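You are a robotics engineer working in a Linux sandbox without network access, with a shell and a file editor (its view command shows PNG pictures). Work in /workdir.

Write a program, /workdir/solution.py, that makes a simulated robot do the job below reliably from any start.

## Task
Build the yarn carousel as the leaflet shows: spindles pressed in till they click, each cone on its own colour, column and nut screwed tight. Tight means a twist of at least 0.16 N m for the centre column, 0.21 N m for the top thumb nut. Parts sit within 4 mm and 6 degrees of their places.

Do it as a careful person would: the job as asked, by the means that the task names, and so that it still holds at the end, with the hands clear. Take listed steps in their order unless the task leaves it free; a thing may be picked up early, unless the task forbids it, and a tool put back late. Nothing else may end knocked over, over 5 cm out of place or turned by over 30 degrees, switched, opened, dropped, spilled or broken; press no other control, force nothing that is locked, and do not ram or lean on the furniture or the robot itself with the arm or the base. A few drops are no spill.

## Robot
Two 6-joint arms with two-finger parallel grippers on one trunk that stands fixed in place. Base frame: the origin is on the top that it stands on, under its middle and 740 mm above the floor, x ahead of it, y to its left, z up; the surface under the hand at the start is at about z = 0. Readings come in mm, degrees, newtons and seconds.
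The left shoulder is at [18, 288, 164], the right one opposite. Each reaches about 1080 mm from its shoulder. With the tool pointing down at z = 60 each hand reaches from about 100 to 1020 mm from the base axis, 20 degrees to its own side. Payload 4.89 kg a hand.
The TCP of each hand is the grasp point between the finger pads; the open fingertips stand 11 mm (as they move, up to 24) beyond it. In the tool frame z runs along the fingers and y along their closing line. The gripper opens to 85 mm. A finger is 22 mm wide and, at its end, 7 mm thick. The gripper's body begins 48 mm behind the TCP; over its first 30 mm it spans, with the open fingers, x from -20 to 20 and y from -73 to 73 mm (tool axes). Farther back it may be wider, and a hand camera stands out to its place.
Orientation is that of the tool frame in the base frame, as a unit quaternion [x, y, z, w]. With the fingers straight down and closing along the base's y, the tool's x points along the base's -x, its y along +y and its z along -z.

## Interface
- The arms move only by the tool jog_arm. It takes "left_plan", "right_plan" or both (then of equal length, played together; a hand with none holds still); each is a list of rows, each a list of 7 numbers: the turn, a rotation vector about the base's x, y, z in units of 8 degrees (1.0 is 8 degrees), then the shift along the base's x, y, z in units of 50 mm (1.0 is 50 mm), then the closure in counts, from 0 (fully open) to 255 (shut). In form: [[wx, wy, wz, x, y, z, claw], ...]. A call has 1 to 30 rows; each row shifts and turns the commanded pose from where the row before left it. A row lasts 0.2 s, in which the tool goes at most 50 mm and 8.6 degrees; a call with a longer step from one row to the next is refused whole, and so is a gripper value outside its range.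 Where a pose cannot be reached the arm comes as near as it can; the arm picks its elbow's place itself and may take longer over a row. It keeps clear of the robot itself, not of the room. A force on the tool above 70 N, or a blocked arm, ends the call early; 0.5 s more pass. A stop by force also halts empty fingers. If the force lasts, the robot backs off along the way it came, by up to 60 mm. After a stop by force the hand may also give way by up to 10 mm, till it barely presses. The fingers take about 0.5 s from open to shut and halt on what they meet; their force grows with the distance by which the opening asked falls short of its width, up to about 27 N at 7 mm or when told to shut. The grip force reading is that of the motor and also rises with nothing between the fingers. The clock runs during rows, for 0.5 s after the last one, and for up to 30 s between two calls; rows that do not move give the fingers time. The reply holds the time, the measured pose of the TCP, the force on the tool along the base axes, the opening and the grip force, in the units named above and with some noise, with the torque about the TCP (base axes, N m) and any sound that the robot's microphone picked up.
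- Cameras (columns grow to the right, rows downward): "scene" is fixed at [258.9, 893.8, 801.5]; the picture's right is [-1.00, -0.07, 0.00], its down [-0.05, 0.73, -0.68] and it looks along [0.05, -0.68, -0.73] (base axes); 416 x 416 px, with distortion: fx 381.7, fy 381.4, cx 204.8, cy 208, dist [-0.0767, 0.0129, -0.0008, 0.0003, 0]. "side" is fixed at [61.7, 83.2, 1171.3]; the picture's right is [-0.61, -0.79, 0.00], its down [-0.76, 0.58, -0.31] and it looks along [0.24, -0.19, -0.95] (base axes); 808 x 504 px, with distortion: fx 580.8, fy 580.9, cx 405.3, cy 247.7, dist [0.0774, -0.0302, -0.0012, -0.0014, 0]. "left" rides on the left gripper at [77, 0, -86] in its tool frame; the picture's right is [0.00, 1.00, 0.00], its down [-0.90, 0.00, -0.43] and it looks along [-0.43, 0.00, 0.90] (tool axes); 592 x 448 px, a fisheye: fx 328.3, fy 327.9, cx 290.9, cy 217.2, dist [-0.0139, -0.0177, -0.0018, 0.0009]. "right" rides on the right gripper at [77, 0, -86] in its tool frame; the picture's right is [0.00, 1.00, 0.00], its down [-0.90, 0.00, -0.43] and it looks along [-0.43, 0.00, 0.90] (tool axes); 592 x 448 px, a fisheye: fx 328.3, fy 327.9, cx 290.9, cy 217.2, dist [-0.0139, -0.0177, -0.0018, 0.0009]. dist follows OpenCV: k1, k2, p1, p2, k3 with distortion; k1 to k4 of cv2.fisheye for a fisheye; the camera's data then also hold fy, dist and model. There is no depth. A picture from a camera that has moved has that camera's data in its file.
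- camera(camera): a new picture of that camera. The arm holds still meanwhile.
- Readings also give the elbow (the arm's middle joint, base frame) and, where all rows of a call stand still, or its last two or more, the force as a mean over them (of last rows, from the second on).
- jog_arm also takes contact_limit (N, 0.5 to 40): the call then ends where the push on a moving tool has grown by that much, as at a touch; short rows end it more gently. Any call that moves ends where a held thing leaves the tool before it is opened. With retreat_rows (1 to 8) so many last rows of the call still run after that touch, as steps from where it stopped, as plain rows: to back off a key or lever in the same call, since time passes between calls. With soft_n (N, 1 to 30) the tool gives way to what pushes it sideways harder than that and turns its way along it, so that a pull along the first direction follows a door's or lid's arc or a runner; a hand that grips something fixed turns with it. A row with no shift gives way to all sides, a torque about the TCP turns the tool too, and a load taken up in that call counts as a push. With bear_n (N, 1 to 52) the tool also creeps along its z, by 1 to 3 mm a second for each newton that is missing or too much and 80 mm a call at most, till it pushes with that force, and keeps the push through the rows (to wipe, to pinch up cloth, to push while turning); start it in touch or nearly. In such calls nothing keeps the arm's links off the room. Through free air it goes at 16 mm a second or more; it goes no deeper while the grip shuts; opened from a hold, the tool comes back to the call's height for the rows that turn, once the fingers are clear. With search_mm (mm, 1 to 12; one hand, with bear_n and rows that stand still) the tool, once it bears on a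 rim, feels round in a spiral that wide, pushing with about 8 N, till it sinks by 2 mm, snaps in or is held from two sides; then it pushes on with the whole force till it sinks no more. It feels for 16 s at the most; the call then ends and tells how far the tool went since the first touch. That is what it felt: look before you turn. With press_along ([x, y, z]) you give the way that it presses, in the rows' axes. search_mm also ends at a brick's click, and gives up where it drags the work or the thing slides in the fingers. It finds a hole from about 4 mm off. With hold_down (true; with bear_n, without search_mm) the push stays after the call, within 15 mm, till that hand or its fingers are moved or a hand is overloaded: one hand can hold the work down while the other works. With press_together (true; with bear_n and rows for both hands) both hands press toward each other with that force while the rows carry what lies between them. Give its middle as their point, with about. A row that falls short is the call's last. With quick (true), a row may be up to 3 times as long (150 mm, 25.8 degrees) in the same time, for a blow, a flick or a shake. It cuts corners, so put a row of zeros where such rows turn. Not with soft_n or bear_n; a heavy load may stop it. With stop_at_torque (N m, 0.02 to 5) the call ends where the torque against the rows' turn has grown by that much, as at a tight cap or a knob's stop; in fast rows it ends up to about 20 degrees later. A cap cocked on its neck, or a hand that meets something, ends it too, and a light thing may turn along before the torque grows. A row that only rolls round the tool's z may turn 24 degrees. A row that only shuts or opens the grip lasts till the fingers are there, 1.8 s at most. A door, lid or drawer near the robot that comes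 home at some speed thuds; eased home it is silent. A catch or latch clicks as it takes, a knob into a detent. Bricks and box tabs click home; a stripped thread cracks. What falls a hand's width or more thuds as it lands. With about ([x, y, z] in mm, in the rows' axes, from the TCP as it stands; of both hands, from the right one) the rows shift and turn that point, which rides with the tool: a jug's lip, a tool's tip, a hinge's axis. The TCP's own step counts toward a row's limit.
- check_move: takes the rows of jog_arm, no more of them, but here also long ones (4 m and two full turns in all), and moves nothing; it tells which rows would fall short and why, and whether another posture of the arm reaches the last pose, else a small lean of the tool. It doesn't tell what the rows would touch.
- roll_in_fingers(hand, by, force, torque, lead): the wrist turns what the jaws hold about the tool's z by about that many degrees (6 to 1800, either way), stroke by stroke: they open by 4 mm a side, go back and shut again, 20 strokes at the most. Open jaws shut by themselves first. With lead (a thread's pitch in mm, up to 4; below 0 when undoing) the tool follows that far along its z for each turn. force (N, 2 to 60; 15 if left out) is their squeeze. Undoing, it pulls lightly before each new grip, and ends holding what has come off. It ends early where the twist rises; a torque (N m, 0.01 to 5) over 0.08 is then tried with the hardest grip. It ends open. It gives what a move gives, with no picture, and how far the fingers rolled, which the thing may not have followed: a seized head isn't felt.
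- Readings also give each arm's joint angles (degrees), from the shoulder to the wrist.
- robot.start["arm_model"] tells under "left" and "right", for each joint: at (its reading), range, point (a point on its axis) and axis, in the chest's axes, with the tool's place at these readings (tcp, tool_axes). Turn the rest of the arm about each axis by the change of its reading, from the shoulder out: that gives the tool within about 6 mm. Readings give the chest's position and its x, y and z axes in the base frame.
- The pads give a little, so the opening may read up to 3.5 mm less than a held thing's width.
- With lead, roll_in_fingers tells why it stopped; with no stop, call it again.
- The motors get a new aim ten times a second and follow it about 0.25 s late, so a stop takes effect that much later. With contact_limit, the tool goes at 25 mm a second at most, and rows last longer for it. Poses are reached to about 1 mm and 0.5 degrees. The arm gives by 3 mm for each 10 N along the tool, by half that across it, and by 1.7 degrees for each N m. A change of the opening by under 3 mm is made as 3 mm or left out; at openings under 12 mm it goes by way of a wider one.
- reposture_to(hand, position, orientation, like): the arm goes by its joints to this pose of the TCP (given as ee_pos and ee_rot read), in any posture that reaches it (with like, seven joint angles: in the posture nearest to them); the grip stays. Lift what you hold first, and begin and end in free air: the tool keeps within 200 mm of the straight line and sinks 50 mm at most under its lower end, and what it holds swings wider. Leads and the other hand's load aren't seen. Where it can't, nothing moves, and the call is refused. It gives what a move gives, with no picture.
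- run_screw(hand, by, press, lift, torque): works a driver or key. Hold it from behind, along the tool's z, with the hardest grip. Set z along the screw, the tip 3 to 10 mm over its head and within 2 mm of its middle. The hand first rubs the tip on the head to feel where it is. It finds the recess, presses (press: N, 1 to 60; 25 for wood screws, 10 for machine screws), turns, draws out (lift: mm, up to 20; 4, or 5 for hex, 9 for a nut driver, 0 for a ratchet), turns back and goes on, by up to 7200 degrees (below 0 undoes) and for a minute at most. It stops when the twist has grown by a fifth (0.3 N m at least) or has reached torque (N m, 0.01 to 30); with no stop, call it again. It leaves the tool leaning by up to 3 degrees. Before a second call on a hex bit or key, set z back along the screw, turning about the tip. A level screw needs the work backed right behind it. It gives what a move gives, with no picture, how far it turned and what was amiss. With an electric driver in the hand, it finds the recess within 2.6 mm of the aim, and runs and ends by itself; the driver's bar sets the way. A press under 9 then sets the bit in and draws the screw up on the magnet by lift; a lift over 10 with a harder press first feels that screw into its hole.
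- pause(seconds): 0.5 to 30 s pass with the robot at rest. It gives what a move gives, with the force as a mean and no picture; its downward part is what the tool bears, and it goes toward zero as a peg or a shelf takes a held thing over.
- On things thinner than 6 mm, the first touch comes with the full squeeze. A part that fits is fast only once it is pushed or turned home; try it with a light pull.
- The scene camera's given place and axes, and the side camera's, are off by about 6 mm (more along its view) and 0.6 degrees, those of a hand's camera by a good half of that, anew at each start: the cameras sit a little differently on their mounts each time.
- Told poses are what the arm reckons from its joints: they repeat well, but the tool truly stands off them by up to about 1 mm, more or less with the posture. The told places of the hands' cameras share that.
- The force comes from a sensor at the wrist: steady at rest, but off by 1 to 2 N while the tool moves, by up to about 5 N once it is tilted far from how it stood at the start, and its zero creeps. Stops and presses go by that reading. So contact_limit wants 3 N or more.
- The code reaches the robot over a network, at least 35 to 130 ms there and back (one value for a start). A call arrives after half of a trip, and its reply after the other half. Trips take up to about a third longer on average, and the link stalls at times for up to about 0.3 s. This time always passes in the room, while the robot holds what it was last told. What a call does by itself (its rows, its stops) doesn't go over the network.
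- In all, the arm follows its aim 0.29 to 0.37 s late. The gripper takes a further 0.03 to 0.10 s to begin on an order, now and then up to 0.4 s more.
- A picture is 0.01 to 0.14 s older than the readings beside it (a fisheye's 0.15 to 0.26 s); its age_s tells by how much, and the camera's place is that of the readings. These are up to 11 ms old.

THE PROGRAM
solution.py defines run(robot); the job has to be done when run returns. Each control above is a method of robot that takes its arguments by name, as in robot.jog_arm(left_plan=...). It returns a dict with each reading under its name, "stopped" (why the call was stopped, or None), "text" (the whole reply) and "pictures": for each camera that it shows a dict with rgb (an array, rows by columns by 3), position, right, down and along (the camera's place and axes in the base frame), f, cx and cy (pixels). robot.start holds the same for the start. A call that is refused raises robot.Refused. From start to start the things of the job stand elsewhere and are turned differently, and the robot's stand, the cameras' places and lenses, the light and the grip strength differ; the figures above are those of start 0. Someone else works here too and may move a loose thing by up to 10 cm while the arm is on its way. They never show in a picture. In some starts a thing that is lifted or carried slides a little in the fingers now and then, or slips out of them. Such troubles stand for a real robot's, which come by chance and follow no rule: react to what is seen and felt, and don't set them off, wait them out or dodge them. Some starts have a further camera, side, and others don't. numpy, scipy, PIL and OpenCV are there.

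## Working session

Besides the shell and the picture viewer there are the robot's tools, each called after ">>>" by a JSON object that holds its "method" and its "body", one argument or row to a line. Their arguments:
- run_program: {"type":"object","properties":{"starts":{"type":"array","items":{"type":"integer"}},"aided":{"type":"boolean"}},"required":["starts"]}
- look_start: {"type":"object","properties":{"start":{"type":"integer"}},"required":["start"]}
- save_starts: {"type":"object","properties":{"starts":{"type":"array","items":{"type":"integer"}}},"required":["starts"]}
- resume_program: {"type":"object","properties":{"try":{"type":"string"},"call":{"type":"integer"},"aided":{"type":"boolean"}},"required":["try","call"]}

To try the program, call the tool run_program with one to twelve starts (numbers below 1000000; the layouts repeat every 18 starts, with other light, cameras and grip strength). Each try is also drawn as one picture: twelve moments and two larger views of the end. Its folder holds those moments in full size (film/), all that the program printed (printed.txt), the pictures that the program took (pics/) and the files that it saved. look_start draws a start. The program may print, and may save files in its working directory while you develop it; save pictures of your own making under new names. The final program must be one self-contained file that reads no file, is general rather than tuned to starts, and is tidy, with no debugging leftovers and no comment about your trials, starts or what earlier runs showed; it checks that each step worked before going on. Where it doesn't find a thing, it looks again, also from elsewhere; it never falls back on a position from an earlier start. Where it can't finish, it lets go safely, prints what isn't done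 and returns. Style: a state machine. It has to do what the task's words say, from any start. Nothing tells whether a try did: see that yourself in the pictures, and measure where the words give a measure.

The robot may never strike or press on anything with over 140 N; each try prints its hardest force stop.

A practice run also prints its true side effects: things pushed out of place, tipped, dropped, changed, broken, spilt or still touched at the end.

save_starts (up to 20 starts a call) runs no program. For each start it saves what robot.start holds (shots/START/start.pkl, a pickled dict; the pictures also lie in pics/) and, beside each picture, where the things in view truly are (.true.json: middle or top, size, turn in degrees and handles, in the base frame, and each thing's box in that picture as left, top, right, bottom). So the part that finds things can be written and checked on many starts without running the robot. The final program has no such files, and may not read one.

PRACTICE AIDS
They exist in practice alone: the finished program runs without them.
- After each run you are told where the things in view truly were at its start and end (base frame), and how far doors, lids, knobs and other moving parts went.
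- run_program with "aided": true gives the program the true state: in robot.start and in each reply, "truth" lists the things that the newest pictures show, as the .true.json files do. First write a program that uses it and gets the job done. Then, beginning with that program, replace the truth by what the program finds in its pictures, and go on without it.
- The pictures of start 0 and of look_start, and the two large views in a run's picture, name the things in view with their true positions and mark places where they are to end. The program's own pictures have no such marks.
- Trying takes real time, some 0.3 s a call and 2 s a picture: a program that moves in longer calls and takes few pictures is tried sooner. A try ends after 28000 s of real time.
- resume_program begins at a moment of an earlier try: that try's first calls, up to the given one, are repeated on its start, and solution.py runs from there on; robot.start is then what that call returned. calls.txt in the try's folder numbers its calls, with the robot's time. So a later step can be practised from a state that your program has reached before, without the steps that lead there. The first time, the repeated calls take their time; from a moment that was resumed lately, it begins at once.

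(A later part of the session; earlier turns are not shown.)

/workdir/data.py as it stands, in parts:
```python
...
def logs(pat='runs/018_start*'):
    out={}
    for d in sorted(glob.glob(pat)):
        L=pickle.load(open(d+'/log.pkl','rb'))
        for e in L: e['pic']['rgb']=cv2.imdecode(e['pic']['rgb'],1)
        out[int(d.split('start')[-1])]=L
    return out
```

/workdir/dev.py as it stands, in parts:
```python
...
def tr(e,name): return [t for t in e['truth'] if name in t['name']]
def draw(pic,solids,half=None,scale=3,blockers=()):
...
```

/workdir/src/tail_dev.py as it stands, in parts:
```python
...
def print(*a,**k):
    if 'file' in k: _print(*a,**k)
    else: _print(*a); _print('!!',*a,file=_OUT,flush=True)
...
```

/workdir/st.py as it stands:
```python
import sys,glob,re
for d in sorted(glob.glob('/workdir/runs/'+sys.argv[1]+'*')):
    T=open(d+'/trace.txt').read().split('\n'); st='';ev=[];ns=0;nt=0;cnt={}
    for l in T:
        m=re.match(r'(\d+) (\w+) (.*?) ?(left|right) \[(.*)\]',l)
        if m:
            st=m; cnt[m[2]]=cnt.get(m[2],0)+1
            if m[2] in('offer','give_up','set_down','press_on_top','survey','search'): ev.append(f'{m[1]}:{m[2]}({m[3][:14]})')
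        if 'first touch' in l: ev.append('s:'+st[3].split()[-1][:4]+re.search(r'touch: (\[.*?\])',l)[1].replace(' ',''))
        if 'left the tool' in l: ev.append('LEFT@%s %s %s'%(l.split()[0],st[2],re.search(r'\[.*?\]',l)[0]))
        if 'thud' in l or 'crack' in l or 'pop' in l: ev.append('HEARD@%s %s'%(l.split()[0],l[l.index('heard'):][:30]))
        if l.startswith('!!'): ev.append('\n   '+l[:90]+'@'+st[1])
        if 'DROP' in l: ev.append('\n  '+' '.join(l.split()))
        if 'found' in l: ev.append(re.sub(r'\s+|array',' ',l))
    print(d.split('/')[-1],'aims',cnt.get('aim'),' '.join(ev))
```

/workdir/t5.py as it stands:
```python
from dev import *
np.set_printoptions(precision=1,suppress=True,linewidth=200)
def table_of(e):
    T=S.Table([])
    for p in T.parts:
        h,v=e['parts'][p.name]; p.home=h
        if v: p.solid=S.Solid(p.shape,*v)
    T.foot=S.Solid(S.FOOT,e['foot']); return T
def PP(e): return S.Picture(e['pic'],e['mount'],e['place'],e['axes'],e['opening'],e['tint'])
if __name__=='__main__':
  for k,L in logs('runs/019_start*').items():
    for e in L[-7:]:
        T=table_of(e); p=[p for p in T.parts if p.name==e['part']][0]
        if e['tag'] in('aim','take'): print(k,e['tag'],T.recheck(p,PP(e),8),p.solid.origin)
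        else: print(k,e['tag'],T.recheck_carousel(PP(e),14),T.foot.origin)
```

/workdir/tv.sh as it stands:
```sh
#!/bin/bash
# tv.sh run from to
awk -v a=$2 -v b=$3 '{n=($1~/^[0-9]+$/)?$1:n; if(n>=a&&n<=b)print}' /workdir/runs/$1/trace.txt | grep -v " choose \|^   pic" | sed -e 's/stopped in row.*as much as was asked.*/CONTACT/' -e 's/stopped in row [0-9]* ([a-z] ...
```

>>> {"method": "run_program", "body": {
  "starts": [39,40,41,42,43,44,45,46],
  "aided": true
}}

```text
start 39: the program ran to its end; ended at 1096 s after 445 calls; force stops 0; side effects: none; picture: runs/022_start39/film.png
truly, at the start (base frame, mm): iron foot middle [175.0, -12.0, 34.0], turned -90.0 degrees; thrust ring middle [310.0, 390.0, 4.0], turned -75.0 degrees; turntable middle [256.0, 184.0, 17.0], turned 4.0 degrees; yarn cone middle [259.0, -131.0, 32.0], turned 88.0 degrees; yarn cone middle [441.0, 29.0, 32.0], turned 27.0 degrees; yarn cone middle [349.0, -446.0, 32.0], turned -91.0 degrees; yarn cone middle [320.0, 18.0, 32.0], turned 30.0 degrees; yarn cone middle [610.0, -340.0, 32.0], turned 127.0 degrees; yarn cone middle [178.0, -208.0, 32.0], turned 134.0 degrees; yarn guide middle [536.0, 401.0, 8.0], turned -62.0 degrees; felt needle pad middle [531.0, -258.0, 8.0], turned 9.0 degrees; centre column middle [435.0, 186.0, 64.0], turned -28.0 degrees; cone spindle middle [452.0, -97.0, 56.0], turned -10.0 degrees; cone spindle middle [445.0, -139.0, 56.0], turned -10.0 degrees; cone spindle middle [437.0, -180.0, 56.0], turned -10.0 degrees; cone spindle middle [430.0, -221.0, 56.0], turned -10.0 degrees
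truly, at the end (base frame, mm): iron foot middle [175.0, -12.0, 34.0], turned -90.0 degrees; thrust ring middle [174.0, -12.0, 16.0], turned -116.0 degrees; turntable middle [174.0, -12.0, 37.0], turned -27.0 degrees; yarn cone middle [229.0, -40.0, 68.0], turned 123.0 degrees; yarn cone middle [441.0, 29.0, 32.0], turned 27.0 degrees; yarn cone middle [349.0, -446.0, 32.0], turned -91.0 degrees; yarn cone middle [320.0, 18.0, 32.0], turned 30.0 degrees; yarn cone middle [610.0, -340.0, 32.0], turned 127.0 degrees; yarn cone middle [178.0, -208.0, 32.0], turned 134.0 degrees; yarn guide middle [174.0, -12.0, 148.0], turned -149.0 degrees; felt needle pad middle [175.0, -12.0, 164.0], turned 34.0 degrees; centre column middle [175.0, -12.0, 119.0], turned -70.0 degrees; cone spindle middle [229.0, -40.0, 68.0], turned -60.0 degrees; cone spindle middle [226.0, 22.0, 68.0], turned -9.0 degrees; cone spindle middle [437.0, -180.0, 56.0], turned -10.0 degrees; cone spindle middle [429.0, -221.0, 56.0], turned -10.0 degrees
thrust ring: it is not where it was
thrust ring: the hand was stopped
thrust ring: the carry was cut short
spindle on red: the carry was cut short
red cone: the carry was cut short
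left: []

start 40: the program ran to its end; ended at 1017 s after 417 calls; force stops 0; side effects: none; picture: runs/022_start40/film.png
truly, at the start (base frame, mm): iron foot middle [214.0, 144.0, 34.0], turned -175.0 degrees; thrust ring middle [153.0, 579.0, 4.0], turned 29.0 degrees; turntable middle [272.0, 391.0, 17.0], turned 86.0 degrees; yarn cone middle [364.0, 168.0, 32.0], turned -42.0 degrees; yarn cone middle [130.0, -51.0, 32.0], turned 151.0 degrees; yarn cone middle [156.0, -149.0, 32.0], turned 123.0 degrees; yarn cone middle [277.0, -207.0, 32.0], turned 32.0 degrees; yarn cone middle [340.0, 78.0, 32.0], turned -171.0 degrees; yarn cone middle [544.0, -203.0, 32.0], turned 165.0 degrees; yarn guide middle [295.0, 591.0, 8.0], turned -70.0 degrees; felt needle pad middle [183.0, -263.0, 8.0], turned 109.0 degrees; centre column middle [520.0, 335.0, 64.0], turned -31.0 degrees; cone spindle middle [393.0, -27.0, 56.0], turned 1.0 degrees; cone spindle middle [393.0, -69.0, 56.0], turned 1.0 degrees; cone spindle middle [394.0, -111.0, 56.0], turned 1.0 degrees; cone spindle middle [394.0, -153.0, 56.0], turned 1.0 degrees
truly, at the end (base frame, mm): iron foot middle [214.0, 145.0, 34.0], turned -175.0 degrees; turntable middle [214.0, 145.0, 37.0], turned 19.0 degrees; yarn cone middle [273.0, 165.0, 68.0], turned -11.0 degrees; yarn cone middle [130.0, -51.0, 32.0], turned 151.0 degrees; yarn cone middle [156.0, -149.0, 32.0], turned 123.0 degrees; yarn cone middle [277.0, -207.0, 32.0], turned 32.0 degrees; yarn cone middle [340.0, 78.0, 32.0], turned -171.0 degrees; yarn cone middle [544.0, -203.0, 32.0], turned 165.0 degrees; yarn guide middle [214.0, 146.0, 148.0], turned 135.0 degrees; felt needle pad middle [214.0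, 146.0, 164.0], turned 135.0 degrees; centre column middle [214.0, 145.0, 119.0], turned -144.0 degrees; cone spindle middle [273.0, 165.0, 68.0], turned 18.0 degrees; cone spindle middle [226.0, 206.0, 68.0], turned 48.0 degrees; cone spindle middle [394.0, -111.0, 56.0], turned 1.0 degrees; cone spindle middle [394.0, -153.0, 56.0], turned 1.0 degrees; cone spindle middle [395.0, -195.0, 56.0], turned 1.0 degrees
spindle on red: the carry was cut short
red cone: the carry was cut short
yarn guide: the hand was stopped
left: []

start 41: the program ran to its end; ended at 1329 s after 611 calls; force stops 0; side effects: none; picture: runs/022_start41/film.png
truly, at the start (base frame, mm): iron foot middle [190.0, -47.0, 34.0], turned 176.0 degrees; thrust ring middle [449.0, 24.0, 4.0], turned 118.0 degrees; turntable middle [199.0, 221.0, 17.0], turned 171.0 degrees; yarn cone middle [192.0, -400.0, 32.0], turned -78.0 degrees; yarn cone middle [518.0, -415.0, 32.0], turned 12.0 degrees; yarn cone middle [548.0, -324.0, 32.0], turned 52.0 degrees; yarn cone middle [254.0, -293.0, 32.0], turned 16.0 degrees; yarn cone middle [163.0, -563.0, 32.0], turned -108.0 degrees; yarn cone middle [251.0, -177.0, 32.0], turned -112.0 degrees; yarn guide middle [415.0, 325.0, 8.0], turned 177.0 degrees; felt needle pad middle [368.0, -445.0, 8.0], turned -31.0 degrees; centre column middle [412.0, 214.0, 64.0], turned 18.0 degrees; cone spindle middle [428.0, -79.0, 56.0], turned -8.0 degrees; cone spindle middle [422.0, -121.0, 56.0], turned -8.0 degrees; cone spindle middle [416.0, -162.0, 56.0], turned -8.0 degrees; cone spindle middle [410.0, -204.0, 56.0], turned -8.0 degrees
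truly, at the end (base frame, mm): iron foot middle [190.0, -47.0, 34.0], turned 176.0 degrees; thrust ring middle [190.0, -48.0, 16.0], turned 89.0 degrees; turntable middle [190.0, -47.0, 37.0], turned 98.0 degrees; yarn cone middle [181.0, 14.0, 68.0], turned -5.0 degrees; yarn cone middle [518.0, -415.0, 32.0], turned 12.0 degrees; yarn cone middle [548.0, -324.0, 32.0], turned 52.0 degrees; yarn cone middle [254.0, -293.0, 32.0], turned 16.0 degrees; yarn cone middle [163.0, -563.0, 32.0], turned -108.0 degrees; yarn cone middle [251.0, -177.0, 32.0], turned -112.0 degrees; yarn guide middle [191.0, -47.0, 148.0], turned 91.0 degrees; felt needle pad middle [190.0, -48.0, 164.0], turned 53.0 degrees; centre column middle [190.0, -47.0, 119.0], turned -27.0 degrees; cone spindle middle [182.0, 14.0, 68.0], turned -2.0 degrees; cone spindle middle [133.0, -24.0, 68.0], turned -143.0 degrees; cone spindle middle [416.0, -162.0, 56.0], turned -9.0 degrees; cone spindle middle [410.0, -204.0, 56.0], turned -9.0 degrees
turntable: the carry was cut short
spindle on red: the carry was cut short
spindle on red: it is not seen
spindle on orange: the carry was cut short
red cone: the carry was cut short
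yarn guide: the carry was cut short
yarn guide: the fingers shut at 0 mm
yarn guide: the fingers shut at 0 mm
yarn guide: it is not where it was
thumb nut: the carry was cut short
left: []

start 42: the program ran to its end; ended at 1034 s after 383 calls; force stops 0; side effects: none; picture: runs/022_start42/film.png
truly, at the start (base frame, mm): iron foot middle [248.0, 45.0, 34.0], turned 179.0 degrees; thrust ring middle [487.0, 407.0, 4.0], turned -131.0 degrees; turntable middle [306.0, 284.0, 17.0], turned 16.0 degrees; yarn cone middle [345.0, -116.0, 32.0], turned -33.0 degrees; yarn cone middle [532.0, -316.0, 32.0], turned 80.0 degrees; yarn cone middle [463.0, -336.0, 32.0], turned 117.0 degrees; yarn cone middle [292.0, -406.0, 32.0], turned 12.0 degrees; yarn cone middle [346.0, -248.0, 32.0], turned 79.0 degrees; yarn cone middle [117.0, -194.0, 32.0], turned -119.0 degrees; yarn guide middle [212.0, 501.0, 8.0], turned 99.0 degrees; felt needle pad middle [463.0, -456.0, 8.0], turned -107.0 degrees; centre column middle [461.0, 279.0, 64.0], turned 5.0 degrees; cone spindle middle [442.0, -63.0, 56.0], turned -2.0 degrees; cone spindle middle [441.0, -105.0, 56.0], turned -2.0 degrees; cone spindle middle [439.0, -146.0, 56.0], turned -2.0 degrees; cone spindle middle [437.0, -188.0, 56.0], turned -2.0 degrees
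truly, at the end (base frame, mm): iron foot middle [247.0, 45.0, 34.0], turned 179.0 degrees; thrust ring middle [247.0, 45.0, 16.0], turned 171.0 degrees; turntable middle [247.0, 45.0, 37.0], turned -29.0 degrees; yarn cone middle [301.0, 16.0, 68.0], turned 12.0 degrees; yarn cone middle [532.0, -316.0, 32.0], turned 80.0 degrees; yarn cone middle [463.0, -336.0, 32.0], turned 117.0 degrees; yarn cone middle [292.0, -406.0, 32.0], turned 12.0 degrees; yarn cone middle [346.0, -248.0, 32.0], turned 79.0 degrees; yarn cone middle [117.0, -194.0, 32.0], turned -119.0 degrees; yarn guide middle [248.0, 45.0, 148.0], turned -37.0 degrees; felt needle pad middle [247.0, 45.0, 164.0], turned -23.0 degrees; centre column middle [247.0, 45.0, 119.0], turned -43.0 degrees; cone spindle middle [301.0, 15.0, 68.0], turned -65.0 degrees; cone spindle middle [300.0, 77.0, 68.0], turned -20.0 degrees; cone spindle middle [439.0, -146.0, 56.0], turned -2.0 degrees; cone spindle middle [437.0, -188.0, 56.0], turned -2.0 degrees
spindle on red: the carry was cut short
red cone: the carry was cut short
left: []

start 43: the program ran to its end; ended at 1382 s after 632 calls; force stops 0; side effects: none; picture: runs/022_start43/film.png
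truly, at the start (base frame, mm): iron foot middle [241.0, 76.0, 34.0], turned 5.0 degrees; thrust ring middle [485.0, 144.0, 4.0], turned 179.0 degrees; turntable middle [246.0, 490.0, 17.0], turned -5.0 degrees; yarn cone middle [81.0, -235.0, 32.0], turned 93.0 degrees; yarn cone middle [448.0, -12.0, 32.0], turned 56.0 degrees; yarn cone middle [115.0, -315.0, 32.0], turned -123.0 degrees; yarn cone middle [264.0, -347.0, 32.0], turned 15.0 degrees; yarn cone middle [289.0, -58.0, 32.0], turned -73.0 degrees; yarn cone middle [340.0, -241.0, 32.0], turned -177.0 degrees; yarn guide middle [462.0, 523.0, 8.0], turned 11.0 degrees; felt needle pad middle [214.0, -64.0, 8.0], turned -27.0 degrees; centre column middle [419.0, 391.0, 64.0], turned 4.0 degrees; cone spindle middle [418.0, -95.0, 56.0], turned -1.0 degrees; cone spindle middle [417.0, -137.0, 56.0], turned -1.0 degrees; cone spindle middle [416.0, -179.0, 56.0], turned -1.0 degrees; cone spindle middle [416.0, -221.0, 56.0], turned -1.0 degrees
truly, at the end (base frame, mm): iron foot middle [241.0, 77.0, 34.0], turned 5.0 degrees; thrust ring middle [241.0, 77.0, 16.0], turned -173.0 degrees; turntable middle [240.0, 77.0, 37.0], turned -89.0 degrees; yarn cone middle [241.0, 15.0, 68.0], turned 49.0 degrees; yarn cone middle [448.0, -12.0, 32.0], turned 56.0 degrees; yarn cone middle [115.0, -315.0, 32.0], turned -123.0 degrees; yarn cone middle [264.0, -347.0, 32.0], turned 15.0 degrees; yarn cone middle [289.0, -58.0, 32.0], turned -73.0 degrees; yarn cone middle [340.0, -241.0, 32.0], turned -177.0 degrees; yarn guide middle [241.0, 76.0, 148.0], turned 29.0 degrees; felt needle pad middle [241.0, 76.0, 164.0], turned -22.0 degrees; centre column middle [241.0, 77.0, 119.0], turned -54.0 degrees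; cone spindle middle [241.0, 15.0, 68.0], turned 7.0 degrees; cone spindle middle [294.0, 47.0, 68.0], turned 9.0 degrees; cone spindle middle [415.0, -179.0, 56.0], turned 0.0 degrees; cone spindle middle [414.0, -221.0, 56.0], turned 0.0 degrees
thrust ring: the carry was cut short
spindle on red: the carry was cut short
spindle on orange: the carry was cut short
spindle on orange: it is not seen
red cone: the carry was cut short
yarn guide: the carry was cut short
thumb nut: the carry was cut short
thumb nut: no grip can be reached
thumb nut: no grip can be reached
left: []

start 44: the program ran to its end; ended at 1183 s after 449 calls; force stops 0; side effects: none; picture: runs/022_start44/film.png
truly, at the start (base frame, mm): iron foot middle [384.0, 132.0, 34.0], turned 0.0 degrees; thrust ring middle [451.0, 308.0, 4.0], turned 7.0 degrees; turntable middle [122.0, 208.0, 17.0], turned -161.0 degrees; yarn cone middle [102.0, -203.0, 32.0], turned 29.0 degrees; yarn cone middle [245.0, 42.0, 32.0], turned 88.0 degrees; yarn cone middle [141.0, -292.0, 32.0], turned -108.0 degrees; yarn cone middle [247.0, -253.0, 32.0], turned 57.0 degrees; yarn cone middle [352.0, -177.0, 32.0], turned -20.0 degrees; yarn cone middle [375.0, -301.0, 32.0], turned 153.0 degrees; yarn guide middle [330.0, 603.0, 8.0], turned -116.0 degrees; felt needle pad middle [199.0, -95.0, 8.0], turned -28.0 degrees; centre column middle [502.0, 400.0, 64.0], turned -18.0 degrees; cone spindle middle [459.0, -59.0, 56.0], turned -5.0 degrees; cone spindle middle [455.0, -100.0, 56.0], turned -5.0 degrees; cone spindle middle [451.0, -142.0, 56.0], turned -5.0 degrees; cone spindle middle [448.0, -184.0, 56.0], turned -5.0 degrees
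truly, at the end (base frame, mm): iron foot middle [384.0, 132.0, 34.0], turned 0.0 degrees; thrust ring middle [384.0, 132.0, 16.0], turned -25.0 degrees; turntable middle [383.0, 133.0, 37.0], turned -150.0 degrees; yarn cone middle [102.0, -203.0, 32.0], turned 29.0 degrees; yarn cone middle [245.0, 42.0, 32.0], turned 88.0 degrees; yarn cone middle [141.0, -292.0, 32.0], turned -108.0 degrees; yarn cone middle [247.0, -253.0, 32.0], turned 57.0 degrees; yarn cone middle [352.0, -177.0, 32.0], turned -20.0 degrees; yarn cone middle [375.0, -301.0, 32.0], turned 153.0 degrees; yarn guide middle [383.0, 132.0, 148.0], turned -153.0 degrees; felt needle pad middle [383.0, 132.0, 164.0], turned -28.0 degrees; centre column middle [384.0, 132.0, 119.0], turned -57.0 degrees; cone spindle middle [542.0, -61.0, 6.0], turned 12.0 degrees; cone spindle middle [383.0, 71.0, 68.0], turned 35.0 degrees; cone spindle middle [451.0, -142.0, 56.0], turned -5.0 degrees; cone spindle middle [448.0, -184.0, 56.0], turned -5.0 degrees
spindle on red: the carry was cut short
spindle on red: no grip can be reached
spindle on red: no grip can be reached
spindle on red: no grip can be reached
spindle on red: no grip can be reached
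spindle on red: no grip can be reached
spindle on red: no grip can be reached
spindle on red: no grip can be reached
spindle on red: no grip can be reached
GAVE UP spindle on red
spindle on orange: the carry was cut short
left: []

start 45: the program ran to its end; ended at 1473 s after 659 calls; force stops 0; side effects: none; picture: runs/022_start45/film.png
truly, at the start (base frame, mm): iron foot middle [361.0, 57.0, 34.0], turned -95.0 degrees; thrust ring middle [250.0, 552.0, 4.0], turned 5.0 degrees; turntable middle [276.0, 290.0, 17.0], turned 51.0 degrees; yarn cone middle [222.0, 78.0, 32.0], turned -4.0 degrees; yarn cone middle [255.0, -74.0, 32.0], turned -9.0 degrees; yarn cone middle [268.0, -307.0, 32.0], turned 44.0 degrees; yarn cone middle [572.0, -308.0, 32.0], turned 166.0 degrees; yarn cone middle [319.0, -404.0, 32.0], turned -133.0 degrees; yarn cone middle [50.0, -204.0, 32.0], turned -156.0 degrees; yarn guide middle [527.0, 471.0, 8.0], turned -43.0 degrees; felt needle pad middle [313.0, -182.0, 8.0], turned -171.0 degrees; centre column middle [435.0, 205.0, 64.0], turned -19.0 degrees; cone spindle middle [400.0, -107.0, 56.0], turned 3.0 degrees; cone spindle middle [402.0, -149.0, 56.0], turned 3.0 degrees; cone spindle middle [405.0, -191.0, 56.0], turned 3.0 degrees; cone spindle middle [407.0, -233.0, 56.0], turned 3.0 degrees
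truly, at the end (base frame, mm): iron foot middle [360.0, 57.0, 34.0], turned -96.0 degrees; thrust ring middle [360.0, 57.0, 16.0], turned -100.0 degrees; turntable middle [360.0, 56.0, 37.0], turned 19.0 degrees; yarn cone middle [418.0, 76.0, 68.0], turned 6.0 degrees; yarn cone middle [255.0, -74.0, 32.0], turned -9.0 degrees; yarn cone middle [268.0, -307.0, 32.0], turned 44.0 degrees; yarn cone middle [572.0, -308.0, 32.0], turned 166.0 degrees; yarn cone middle [319.0, -404.0, 32.0], turned -133.0 degrees; yarn cone middle [50.0, -204.0, 32.0], turned -156.0 degrees; yarn guide middle [360.0, 56.0, 148.0], turned -104.0 degrees; felt needle pad middle [360.0, 57.0, 164.0], turned -148.0 degrees; centre column middle [360.0, 57.0, 119.0], turned 40.0 degrees; cone spindle middle [419.0, 77.0, 68.0], turned 2.0 degrees; cone spindle middle [372.0, 117.0, 68.0], turned 119.0 degrees; cone spindle middle [405.0, -191.0, 56.0], turned 4.0 degrees; cone spindle middle [407.0, -233.0, 56.0], turned 4.0 degrees
spindle on red: the carry was cut short
spindle on red: it is not seen
spindle on orange: the carry was cut short
red cone: the carry was cut short
centre column: the carry was cut short
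centre column: the fingers shut at 0 mm
centre column: the fingers shut at 0 mm
centre column: the fingers shut at 0 mm
thumb nut: the carry was cut short
left: []

start 46: the program ran to its end; ended at 1298 s after 668 calls; force stops 2, the hardest at 74 N; side effects: none; picture: runs/022_start46/film.png
truly, at the start (base frame, mm): iron foot middle [282.0, 83.0, 34.0], turned 0.0 degrees; thrust ring middle [453.0, 102.0, 4.0], turned 109.0 degrees; turntable middle [238.0, 307.0, 17.0], turned 161.0 degrees; yarn cone middle [106.0, 28.0, 32.0], turned -39.0 degrees; yarn cone middle [253.0, -211.0, 32.0], turned 121.0 degrees; yarn cone middle [560.0, -273.0, 32.0], turned 65.0 degrees; yarn cone middle [522.0, -169.0, 32.0], turned 123.0 degrees; yarn cone middle [111.0, -111.0, 32.0], turned -80.0 degrees; yarn cone middle [328.0, -104.0, 32.0], turned 37.0 degrees; yarn guide middle [468.0, 466.0, 8.0], turned -41.0 degrees; felt needle pad middle [249.0, -449.0, 8.0], turned -21.0 degrees; centre column middle [438.0, 327.0, 64.0], turned 4.0 degrees; cone spindle middle [414.0, -59.0, 56.0], turned 5.0 degrees; cone spindle middle [418.0, -101.0, 56.0], turned 5.0 degrees; cone spindle middle [422.0, -143.0, 56.0], turned 5.0 degrees; cone spindle middle [426.0, -185.0, 56.0], turned 5.0 degrees
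truly, at the end (base frame, mm): iron foot middle [257.0, 143.0, 34.0], turned -107.0 degrees; thrust ring middle [257.0, 144.0, 16.0], turned -8.0 degrees; turntable middle [257.0, 143.0, 37.0], turned 19.0 degrees; yarn cone middle [132.0, 91.0, 16.0], turned -41.0 degrees; yarn cone middle [253.0, -211.0, 32.0], turned 121.0 degrees; yarn cone middle [560.0, -273.0, 32.0], turned 65.0 degrees; yarn cone middle [522.0, -169.0, 32.0], turned 123.0 degrees; yarn cone middle [111.0, -111.0, 32.0], turned -80.0 degrees; yarn cone middle [328.0, -104.0, 32.0], turned 37.0 degrees; yarn guide middle [468.0, 466.0, 8.0], turned -41.0 degrees; felt needle pad middle [249.0, -449.0, 8.0], turned -21.0 degrees; centre column middle [257.0, 143.0, 124.0], turned -160.0 degrees; cone spindle middle [316.0, 163.0, 68.0], turned -42.0 degrees; cone spindle middle [269.0, 204.0, 68.0], turned -162.0 degrees; cone spindle middle [422.0, -143.0, 56.0], turned 5.0 degrees; cone spindle middle [426.0, -185.0, 56.0], turned 5.0 degrees
spindle on red: the carry was cut short
spindle on orange: the carry was cut short
spindle on orange: it is not seen
red cone: the carry was cut short
red cone: no grip can be reached
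red cone: no grip can be reached
red cone: no grip can be reached
red cone: no grip can be reached
red cone: no grip can be reached
red cone: no grip can be reached
red cone: no grip can be reached
red cone: no grip can be reached
GAVE UP red cone
centre column: the carry was cut short
centre column: it did not go on
centre column: it did not go on
centre column: it did not go on
centre column: the hand was stopped
centre column: it did not go on
centre column: it did not go on
centre column: it did not go on
centre column: the carry was cut short
centre column: it is not seen
centre column: the carousel is not seen
centre column: the carousel is not seen
centre column: the carry was cut short
centre column: the carousel is not seen
centre column: the carousel is not seen
GAVE UP centre column
left: ['yarn guide', 'felt pad', 'thumb nut']
```

```bash
cd /workdir; python3 st.py 022 | grep -v "carry was cut" | sed 's/LEFT@[0-9]* carry \[[^]]*\]//' | cut -c1-260
```

```text
022_start39 aims 15 
   !! thrust ring: it is not where it was@69 72:survey(thrust ring) LEFT@116 take [272.7, 428.1, 48.8] 
   !! thrust ring: the hand was stopped@111 118:search(thrust ring)  found ( ([267.1, 432.1, -0.8]),  ([ 0.9, -1.6, 100. ])) 143:set_down(thrust ring) 
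  DROP thrust ring 1 [359.3 438.7 132.2] HEARD@161 heard: thud 
  DROP spindle on red 9 [288.9 -44.3 204.9] HEARD@234 heard: thud 
  DROP red cone 12 [229.3 -40. 188. ] 
   !! left: []@445
022_start40 aims 16 72:set_down(thrust ring) s:ring[0.9,-0.2,5.7] LEFT@95 insert [215.2, 144.2, 44.1] 111:set_down(turntable) 
  DROP spindle on red 5 [351.8 46.6 204.1] 
  DROP red cone 8 [349.7 117.2 177.7] HEARD@234 heard: thud 
   !! yarn guide: the hand was stopped@299 306:search(yarn guide)  found ( ([297. , 590.7, -0.4]),  ([ -1.4, 1.1, 100. ])) 349:set_down(felt pad) 384:set_down(thumb nut) s:nut[1.8,2.3,-3.6] 
   !! left: []@417
022_start41 aims 19 
  DROP turntable 1 [198.4 222.7 151.2] HEARD@98 heard: thud 
  DROP spindle on red 1 [428. -78.7 204.4] 
   !! spindle on red: it is not seen@153 172:survey(spindle on red) 
  DROP spindle on orange 8 [239.9 -33.3 204.3] 
  DROP red cone 1 [ 339. -540.3 160.8] HEARD@352 heard: thud 
  DROP yarn guide 9 [298.3 35.3 222.7] HEARD@426 heard: thud 
   !! yarn guide: the fingers shut at 0 mm@447 
   !! yarn guide: the fingers shut at 0 mm@459 
   !! yarn guide: it is not where it was@467 470:survey(yarn guide) s:pad[0.5,2.6,-27.0] 
  DROP thumb nut 1 [ 312.5 -149.5 206. ] HEARD@567 heard: thud 
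   !! left: []@611
022_start42 aims 12 s:turn[-0.7,1.1,-18.9] 
  DROP spindle on red 11 [312.7 6.5 203.6] HEARD@117 heard: thud 
  DROP red cone 1 [ 344.6 -117.1 161.2] HEARD@223 heard: thud 
   !! left: []@383
022_start43 aims 19 
  DROP thrust ring 1 [485.1 143. 101.4] HEARD@75 heard: thud 
  DROP spindle on red 6 [330.6 -52.8 203.2] HEARD@175 heard: thud 
  DROP spindle on orange 1 [ 415.7 -136.8 204.3] 
   !! spindle on orange: it is not seen@240 257:survey(spindle on ora) 330:press_on_top(spindle on ora) 359:set_down(red cone) 
  DROP red cone 7 [ 168.3 -117.7 161.8] HEARD@377 heard: thud 
  DROP yarn guide 1 [462.3 523. 173. ] HEARD@466 heard: thud 
  DROP thumb nut 2 [ 462. -110.7 172.3] HEARD@536 heard: thud 
   !! thumb nut: no grip can be reached@554 556:search(thumb nut)  found ( ([ 460.1, -112. , 1.4]),  ([ 6.6, 1. , 99.8])) 
   !! thumb nut: no grip can be reached@572 574:search(thumb nut)  found ( ([ 460.4, -112.4, 1.4]),  ([ 4.8, 2.6, 99.9])) 599:set_down(thumb nut) s:nut[0.9,0.3,-2.3] 
   !! left: []@632
022_start44 aims 11 95:set_down(turntable) s:turn[-0.4,-0.6,-3.6] 
  DROP spindle on red 1 [458.2 -58.8 203.8] HEARD@142 heard: thud 
   !! spindle on red: no grip can be reached@174 176:search(spindle on red)  found ( ([532.8, -16.5, 5.5]),  ([ 20.7, -97.8, 0.1])) 
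   !! spindle on red: no grip can be reached@189 191:search(spindle on red)  found ( ([532.9, -16.6, 5.6]),  ([ 20.6, -97.8, -0.7])) 
   !! spindle on red: no grip can be reached@204 206:search(spindle on red)  found ( ([532.9, -16.6, 5.5]),  ([ 20.6, -97.9, -0.4])) 
   !! spindle on red: no grip can be reached@219 221:search(spindle on red)  found ( ([532.9, -16.5, 5.4]),  ([ 20.6, -97.8, -0.1])) 
   !! spindle on red: no grip can be reached@234 236:search(spindle on red)  found ( ([532.9, -16.4, 5.5]),  ([ 20.6, -97.9, -0.2])) 
   !! spindle on red: no grip can be reached@249 251:search(spindle on red)  found ( ([532.6, -16.7, 5.2]),  ([ 20.8, -97.8, 0.2])) 
   !! spindle on red: no grip can be reached@264 266:search(spindle on red)  found ( ([532.8, -16.5, 5.2]),  ([ 20.7, -97.8, 0.2])) 
   !! spindle on red: no grip can be reached@279 281:give_up(spindle on red) 
   !! GAVE UP spindle on red@281 
  DROP spindle on orange 10 [400.8 39.2 205. ] HEARD@292 heard: thud 
   !! left: []@449
022_start45 aims 15 72:set_down(thrust ring) s:turn[-0.4,-0.6,0.0] 
  DROP spindle on red 1 [ 399.4 -106.2 204.5] HEARD@139 heard: thud 
   !! spindle on red: it is not seen@142 161:survey(spindle on red) 
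  DROP spindle on orange 3 [ 407.8 -104. 233.9] HEARD@245 heard: thud 
  DROP red cone 12 [417.6 78.7 190.1] 
  DROP centre column 8 [393.6 109.2 226.8] HEARD@367 heard: thud 
   !! centre column: the fingers shut at 0 mm@411 420:offer(centre column) 
   !! centre column: the fingers shut at 0 mm@425 434:offer(centre column) 
   !! centre column: the fingers shut at 0 mm@439 448:set_down(centre column) 459:search(centre column)  found ( ([180.3, -75.4, 12.8]),  ([-86.5, -50.1, 1.6])) 486:offer(centre column) 492:set_down(centre column) 499:search(centre column)  found ( ([ 172.8, -
  DROP thumb nut 1 [ 493.4 -296.6 136.3] HEARD@600 heard: thud 
   !! left: []@659
022_start46 aims 11 95:set_down(turntable) s:turn[-0.3,0.1,-8.0] 
  DROP spindle on red 3 [382.5 -24.4 204.1] HEARD@137 heard: thud 
  DROP spindle on orange 1 [ 416.9 -100.2 204.3] HEARD@185 heard: thud 
   !! spindle on orange: it is not seen@188 223:survey(spindle on ora) 293:press_on_top(spindle on ora) 314:set_down(red cone) 
  DROP red cone 11 [237.7 130.6 191.5] 
   !! red cone: no grip can be reached@350 352:search(red cone)  found ( ([235. , 122.9, 54.4]),  ([-90.5, -41.6, -8.7])) 
   !! red cone: no grip can be reached@368 370:search(red cone)  found ( ([234.6, 122.8, 54.4]),  ([-90.6, -41.4, -8.5])) 
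   !! red cone: no grip can be reached@386 388:search(red cone)  found ( ([235. , 123.1, 54.6]),  ([-90.5, -41.4, -9.8])) 
   !! red cone: no grip can be reached@404 406:search(red cone)  found ( ([235.1, 122.9, 54.3]),  ([-90.6, -41.4, -8.5])) 
   !! red cone: no grip can be reached@422 424:search(red cone)  found ( ([234.8, 122.9, 54.7]),  ([-90.5, -41.4, -9.6])) 
   !! red cone: no grip can be reached@440 442:search(red cone)  found ( ([235. , 123. , 54.5]),  ([-90.5, -41.6, -8.8])) 
   !! red cone: no grip can be reached@458 460:search(red cone)  found ( ([235.1, 122.9, 54.1]),  ([-90.7, -41.3, -8.7])) 
   !! red cone: no grip can be reached@476 478:give_up(red cone) 
   !! GAVE UP red cone@478 
  DROP centre column 2 [413.8 306.6 124.2] 
   !! centre column: it did not go on@493 s:colu[-0.1,3.4,0.1] 
   !! centre column: it did not go on@501 s:colu[5.8,1.3,0.2] 
   !! centre column: it did not go on@509 514:set_down(centre column) 
   !! centre column: the hand was stopped@514 s:colu[-0.4,2.1,-0.9] 
   !! centre column: it did not go on@521 s:colu[-2.2,1.3,-7.8] 
   !! centre column: it did not go on@529 s:colu[-3.3,-1.0,-7.8] 
   !! centre column: it did not go on@537 542:set_down(centre column) LEFT@544 set_down [101.8, 98.6, 151.9] 
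   !! centre column: it is not seen@546 560:survey(centre column) 609:search(centre column)  found ( ([215.1, -32.7, 59.8]),  ([ 0., -0., 100.])) 
   !! centre column: the carousel is not seen@649 
   !! centre column: the carousel is not seen@652 653:set_down(centre column) 
   !! centre column: the carousel is not seen@657 
   !! centre column: the carousel is not seen@660 661:give_up(centre column) 
   !! GAVE UP centre column@661 
   !! left: ['yarn guide', 'felt pad', 'thumb nut']@668
```

```bash
cd /workdir && ./tv.sh 022_start39 108 118 190; echo; ./tv.sh 022_start40 84 98 190; ./tv.sh 022_start40 297 306 190; echo; ./tv.sh 022_start41 426 470 190 | grep -v "recover"; echo; ./tv.sh 022_start45 367 520 170 | grep -v "recover\|  *[0-9]* \(left\|right\)"
```

```text
110 aim thrust ring left [278.3 432.8 51.4 45. -15. ]
111 take thrust ring left [278.3 432.8 51.4 45. -15. ]
 113 left 189.9 [272.5, 428.1, 24.4] F [0.9, 0.2, -0.5] op 76.4 [8.0] 
 116 left 193.5 [272.7, 428.1, 48.8] F [0.3, 0.4, -0.9] op 0.0 [] : the held thing left the tool; the commanded pose is now the measured one
 held [-6.4 -0. 23.5] -14.9 under 24.4 op 0.0
!! thrust ring: the hand was stopped
116 recover thrust ring left [272.7 428.1 48.8 44.7 -15.1]
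118 search thrust ring left [281.9 437.3 97.1 44.7 -15.1]
 found (array([267.1, 432.1, -0.8]), array([ 0.9, -1.6, 100. ]))

 84 left 136.7 [200.7, 679.5, 22.1] F [-0.5, 0.2, 0.4] op 75.6 [8.0] 
 held [-0.1 0. 22.1] -0.4 under 29.8 op 51.7
87 carry thrust ring left [200.7 679.6 52.1 90. 0. ]
89 align thrust ring left [214. 145.3 115.1 -36.6 -0.4]
 held [ 0.2 0.3 28.2] -0.4 under 87.1 op 50.9
90 insert thrust ring left [214. 145.3 115.1 -36.6 -0.4]
 94 left 153.8 [214.3, 144.3, 78.1] F [-0.2, -1.5, -0.9] op 50.9 [5.0] CONTACT
 95 left 167.1 [215.2, 144.2, 44.1] F [2.1, 4.6, 2.6] op 20.1 [6.0, 4.0, [0, 0, -1]] went: [0.9, -0.2, 5.7] / : the held thing left the tool; the commanded pose is now the measured one
 held [ 0.2 0.3 28.2] -0.4 under 15.9 op 20.1
95 slide_home thrust ring left [215.2 144.2 44.1 -35.2 -0.2]
 96 left 168.4 [215.2, 144.2, 44.0] F [2.1, 4.8, 0.8] op 20.1 [5.0] CONTACT
 97 left 170.1 [215.2, 144.2, 44.0] F [2.1, 5.0, 2.1] op 20.1 [10.0] CONTACT
 held [ 0.2 0.3 28.2] -0.4 under 15.8 op 20.1
97 release thrust ring left [215.2 144.2 44. -35.1 -0.2]
298 aim yarn guide left [293.9 593.3 62.6 60. 0. ]
299 take yarn guide left [293.9 593.3 62.6 60. 0. ]
 301 left 640.0 [294.1, 592.6, 34.0] F [-0.3, -0.7, 0.2] op 60.4 [8.0] 
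 304 left 643.7 [294.2, 592.4, 63.3] F [-0.1, -0.9, -0.6] op 0.0 [] : the held thing left the tool; the commanded pose is now the measured one
 held [ 0.3 -0. 34. ] 0.1 under 29.3 op 0.0
!! yarn guide: the hand was stopped
304 recover yarn guide left [294.2 592.4 63.3 59.7 0.2]
306 search yarn guide left [294.1 592.2 113.3 59.7 0.2]
 found (array([297. , 590.7, -0.4]), array([ -1.4, 1.1, 100. ]))

 426 left 866.1 [285.0, 33.0, 222.8] F [0.6, 0.6, 0.3] op 50.4 [] heard: thud
!! yarn guide: the carry was cut short
429 search yarn guide left [284.8 32. 272.8 -56.9 -0.2]
 found (array([291. , 30.3, 13.3]), array([27.7, 23.2, 93.3]))
444 approach yarn guide left [ 296.3 4. 172.3 -247.5 10. ]
446 aim yarn guide left [307.1 36.9 90.3 15. -15. ]
447 take yarn guide left [307.1 36.9 90.3 15. -15. ]
 449 left 902.4 [296.5, 34.8, 46.8] F [-0.8, 0.3, 0.8] op 60.5 [8.0] 
!! yarn guide: the fingers shut at 0 mm
453 approach yarn guide left [309.2 38. 95.4 14.7 -15. ]
455 aim yarn guide left [307.3 36.6 90.3 15. -15. ]
456 approach yarn guide left [307.3 36.6 90.3 15. -15. ]
458 aim yarn guide left [278.8 60.4 91. -75. 0. ]
459 take yarn guide left [278.8 60.4 91. -75. 0. ]
 461 left 920.0 [278.4, 60.3, 45.6] F [-0.4, 0.2, 0.4] op 60.5 [8.0] 
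!! yarn guide: the fingers shut at 0 mm
465 approach yarn guide left [278.4 60.1 95.6 -74.6 -0.1]
467 aim yarn guide left [278.6 60.6 91. -75. 0. ]
!! yarn guide: it is not where it was
470 survey yarn guide left [278.5 61.1 140.7 -75. -0.1]
 cpu 8

!! centre column: the carry was cut short
370 search centre column left [393.4 106.4 276.9 -25.7 0.1]
 found (array([459.4, 198.5, 18.1]), array([-62.8, -77. , 11.3]))
 cpu 22
401 approach centre column left [ 454.9 148. 172.3 -221.7 10. ]
404 take centre column left [ 442.4 177.7 89.6 -129.2 0. ]
 held [27.7 0. 12.9] 83.4 under 48.0 op 27.7
408 carry centre column left [ 442.4 177.7 62.5 -129.2 0. ]
408 offer centre column left [ 442.4 177.7 62.5 -129.2 0. ]
411 receive centre column left [ 274.4 -112.1 159. -54.6 83.4]
 held [27.7 0. 12.9] 83.4 under 127.7 op 27.7
!! centre column: the fingers shut at 0 mm
420 carry centre column left [ 273.4 -112.2 156.7 -54.2 83.4]
420 offer centre column left [ 273.4 -112.2 156.7 -54.2 83.4]
425 receive centre column left [ 274.4 -112.1 159. -54.6 83.4]
 held [27.7 0. 12.9] 83.4 under 130.6 op 27.7
!! centre column: the fingers shut at 0 mm
434 carry centre column left [ 273.9 -112.4 159.6 -54.2 83.4]
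434 offer centre column left [ 273.9 -112.4 159.6 -54.2 83.4]
439 receive centre column left [ 274.4 -112.1 159. -54.6 83.4]
 held [27.7 0. 12.9] 83.4 under 130.0 op 27.7
!! centre column: the fingers shut at 0 mm
448 set_down centre column left [ 274.5 -112.4 159. -54.8 83.4]
 check ['left hand would fall short: row 12, 13, 14 (row 12: the arm would meet the other arm; short by 13.0 mm and 4.0 degrees; another po']
 cpu 3
459 search centre column left [ 129. -106.8 74.7 28.8 -6.8]
 found (array([180.3, -75.4, 12.8]), array([-86.5, -50.1, 1.6]))
480 approach centre column right [ 167.1 -86.2 172.3 -153. 10. ]
482 take centre column right [ 156.9 -88.9 76.1 -149.9 0. ]
 held [27. -0. 11.3] 89.2 under 42.6 op 27.7
486 carry centre column right [ 156.9 -88.9 54.6 -149.9 0. ]
486 offer centre column right [ 156.9 -88.9 54.6 -149.9 0. ]
 check ['left hand would fall short: row 1, 2 (row 1: joint 6 at its end (1 is at the shoulder); short by 185.0 mm and 49.0 degrees; anothe']
492 set_down centre column right [ 156.9 -88.9 54.6 -149.9 0. ]
499 search centre column right [ 152.9 -129.9 72.6 -217.8 -0.8]
 found (array([ 172.8, -149.5, 14.1]), array([-79.1, 61.2, 0. ]))
511 approach centre column right [ 167.6 -107.4 172.3 -155.5 10. ]
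513 take centre column right [ 151.4 -132.9 76. -217.8 0. ]
 held [27.3 -0. 11.1] 89.9 under 43.8 op 27.7
517 carry centre column right [ 151.4 -132.9 55.4 -217.8 0. ]
517 offer centre column right [ 151.4 -132.9 55.4 -217.8 0. ]
520 receive centre column right [510.1 -44.9 257.3 26.6 89.9]
```

```bash
cd /workdir && ./tv.sh 022_start46 484 668 175 | grep -v "recover\|carry\| held " | head -90; python3 - <<'E'
from t5 import *
L=logs('runs/022_start45')[45]
idx=[i for i,e in enumerate(L) if e['part']=='centre column']
print([(i,L[i]['tag']) for i in idx])
ims=[]
r=[i for i in idx if L[i]['tag']=='receive'][:3]; s=[i for i in idx if L[i]['tag']=='search'][:5]
for i in [s[1],s[3]]+r:
    e=L[i]; print(i,[(t['centre'],t['tilt']) for t in tr(e,'column')])
    ims.append(cv2.resize(draw(PP(e),[],scale=1),(444,336)))
cv2.imwrite('v/a.png',np.vstack([np.hstack(ims[:3]),np.hstack(ims[3:]+[ims[0]*0])]))
E
```

```text
 DROP centre column 2 [413.8 306.6 124.2]
492 align centre column left [283.4 83.5 181.2 1.6 0.2]
493 insert centre column left [283.4 83.5 181.2 1.6 0.2]
 497 left 930.0 [281.6, 83.0, 168.5] F [2.3, -0.1, -0.7] op 8.0 [5.0] CONTACT
 498 left 947.5 [286.3, 85.1, 167.0] F [1.0, 0.7, 6.5] op 8.0 [6.0, 5.0, [0, 0, -1]] went: [4.9, 1.8, -1.6]
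!! centre column: it did not go on
500 align centre column left [282.2 82.3 181.2 -38.4 0.2]
501 insert centre column left [282.2 82.3 181.2 -38.4 0.2]
 505 left 956.7 [283.2, 83.1, 166.0] F [0.3, -2.4, 1.8] op 8.0 [5.0] CONTACT
 506 left 974.1 [282.7, 86.7, 166.0] F [-3.7, -2.4, 7.0] op 8.0 [6.0, 6.0, [0, 0, -1]] went: [-0.1, 3.4, 0.1]
!! centre column: it did not go on
508 align centre column left [282.6 83.2 181.2 1.6 0.2]
509 insert centre column left [282.6 83.2 181.2 1.6 0.2]
 513 left 982.6 [282.7, 80.1, 165.0] F [0.3, 0.6, 1.7] op 8.0 [5.0] CONTACT
 514 left 1000.0 [287.8, 81.0, 165.2] F [-1.6, 1.2, 7.3] op 8.0 [6.0, 7.0, [0, 0, -1]] went: [5.8, 1.3, 0.2]
!! centre column: it did not go on
514 set_down centre column left [287.8 81. 165.2 -0.1 0.1]
 518 left 1005.5 [402.3, 219.2, 110.5] F [0.4, -1.1, 1.7] op 8.0 [6.0] CONTACT
!! centre column: the hand was stopped
520 align centre column left [281.9 82.1 181.2 -78.4 0.2]
521 insert centre column left [281.9 82.1 181.2 -78.4 0.2]
 525 left 1015.2 [282.8, 83.0, 170.9] F [-1.8, 7.9, 0.2] op 8.0 [5.0] CONTACT
!! centre column: it did not go on
528 align centre column left [283.2 82.7 181.2 -38.5 0.2]
529 insert centre column left [283.2 82.7 181.2 -38.5 0.2]
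 533 left 1028.8 [283.7, 82.4, 177.2] F [0.7, -1.2, 2.4] op 8.0 [5.0] CONTACT
!! centre column: it did not go on
536 align centre column left [284.2 82.8 181.2 1.5 0.2]
537 insert centre column left [284.2 82.8 181.2 1.5 0.2]
 541 left 1046.0 [284.3, 83.1, 177.2] F [0.2, -1.0, 1.8] op 8.0 [5.0] CONTACT
!! centre column: it did not go on
542 set_down centre column left [280.3 82.6 169.6 1.4 0. ]
546 search centre column left [101.5 99. 201.9 -58.2 0.6]
 found None
 cpu 3
!! centre column: it is not seen
560 survey centre column left [ 99.3 59.9 222.3 87.8 9.7]
 cpu 8
609 search centre column left [ 297.6 55.9 172.3 -242.1 10. ]
 found (array([215.1, -32.7, 59.8]), array([ 0., -0., 100.]))
 cpu 23
638 approach centre column left [ 220.7 -63.1 172.3 -259.8 10. ]
641 aim centre column left [215.1 -32.7 235.1 -60. 0. ]
642 take centre column left [215.1 -32.7 235.1 -60. 0. ]
 644 left 1255.8 [213.9, -31.8, 145.9] F [0.0, 0.0, 1.4] op 50.0 [8.0] 
649 align centre column left [213.7 -32.4 179.1 -18.8 0.1]
!! centre column: the carousel is not seen
652 align centre column left [213.7 -32.3 179.2 -58.6 0.1]
!! centre column: the carousel is not seen
653 set_down centre column left [214. -32. 179.1 -58.6 0.2]
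 655 left 1273.6 [261.8, 138.4, 139.4] F [6.5, -3.5, 12.5] op 27.2 [] : the force on the tool passed its limit at 74 N (the readings are from after the stop); the commanded po
657 align centre column left [213.9 -32.3 179.2 -58.5 0.1]
!! centre column: the carousel is not seen
660 align centre column left [213.7 -32.6 179.2 -18.5 0.1]
!! centre column: the carousel is not seen
661 give_up centre column left [213.7 -32.6 179.2 -18.5 0.1]
 663 left 1289.0 [259.6, 140.2, 141.0] F [-0.1, 0.4, -15.4] op 27.2 [] : the force on the tool passed its limit at 70 N (the readings are from after the stop); the commanded p
 664 left 1290.2 [259.1, 140.4, 140.9] F [1.0, -0.4, -17.5] op 27.2 [5.0] CONTACT
!! GAVE UP centre column
666 withdraw centre column left [260. 140.2 226.7 -58.3 0.4]
668 report centre column left [427.1 518.4 400. 15. 0. ]
!! left: ['yarn guide', 'felt pad', 'thumb nut']
[(84, 'aim'), (85, 'take'), (86, 'search'), (87, 'search'), (88, 'search'), (89, 'search'), (90, 'search'), (91, 'search'), (92, 'search'), (93, 'search'), (94, 'search'), (95, 'search'), (96, 'receive'), (97, 'receive'), (98, 'receive'), (99, 'receive'), (100, 'receive'), (101, 'receive'), (102, 'receive'), (103, 'receive'), (104, 'receive'), (105, 'set_down'), (106, 'search'), (107, 'search'), (108, 'search'), (109, 'search'), (110, 'search'), (111, 'search'), (112, 'set_down'), (113, 'search'), (114, 'search'), (115, 'search'), (116, 'search'), (117, 'receive'), (118, 'receive'), (119, 'receive'), (120, 'align'), (121, 'verify')]
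87 [([447.0, 180.0, 26.0], 111)]
89 [([447.0, 180.0, 26.0], 111)]
96 [([276.0, -116.0, 151.0], 166)]
97 [([276.0, -116.0, 151.0], 166)]
98 [([276.0, -116.0, 151.0], 166)]
```

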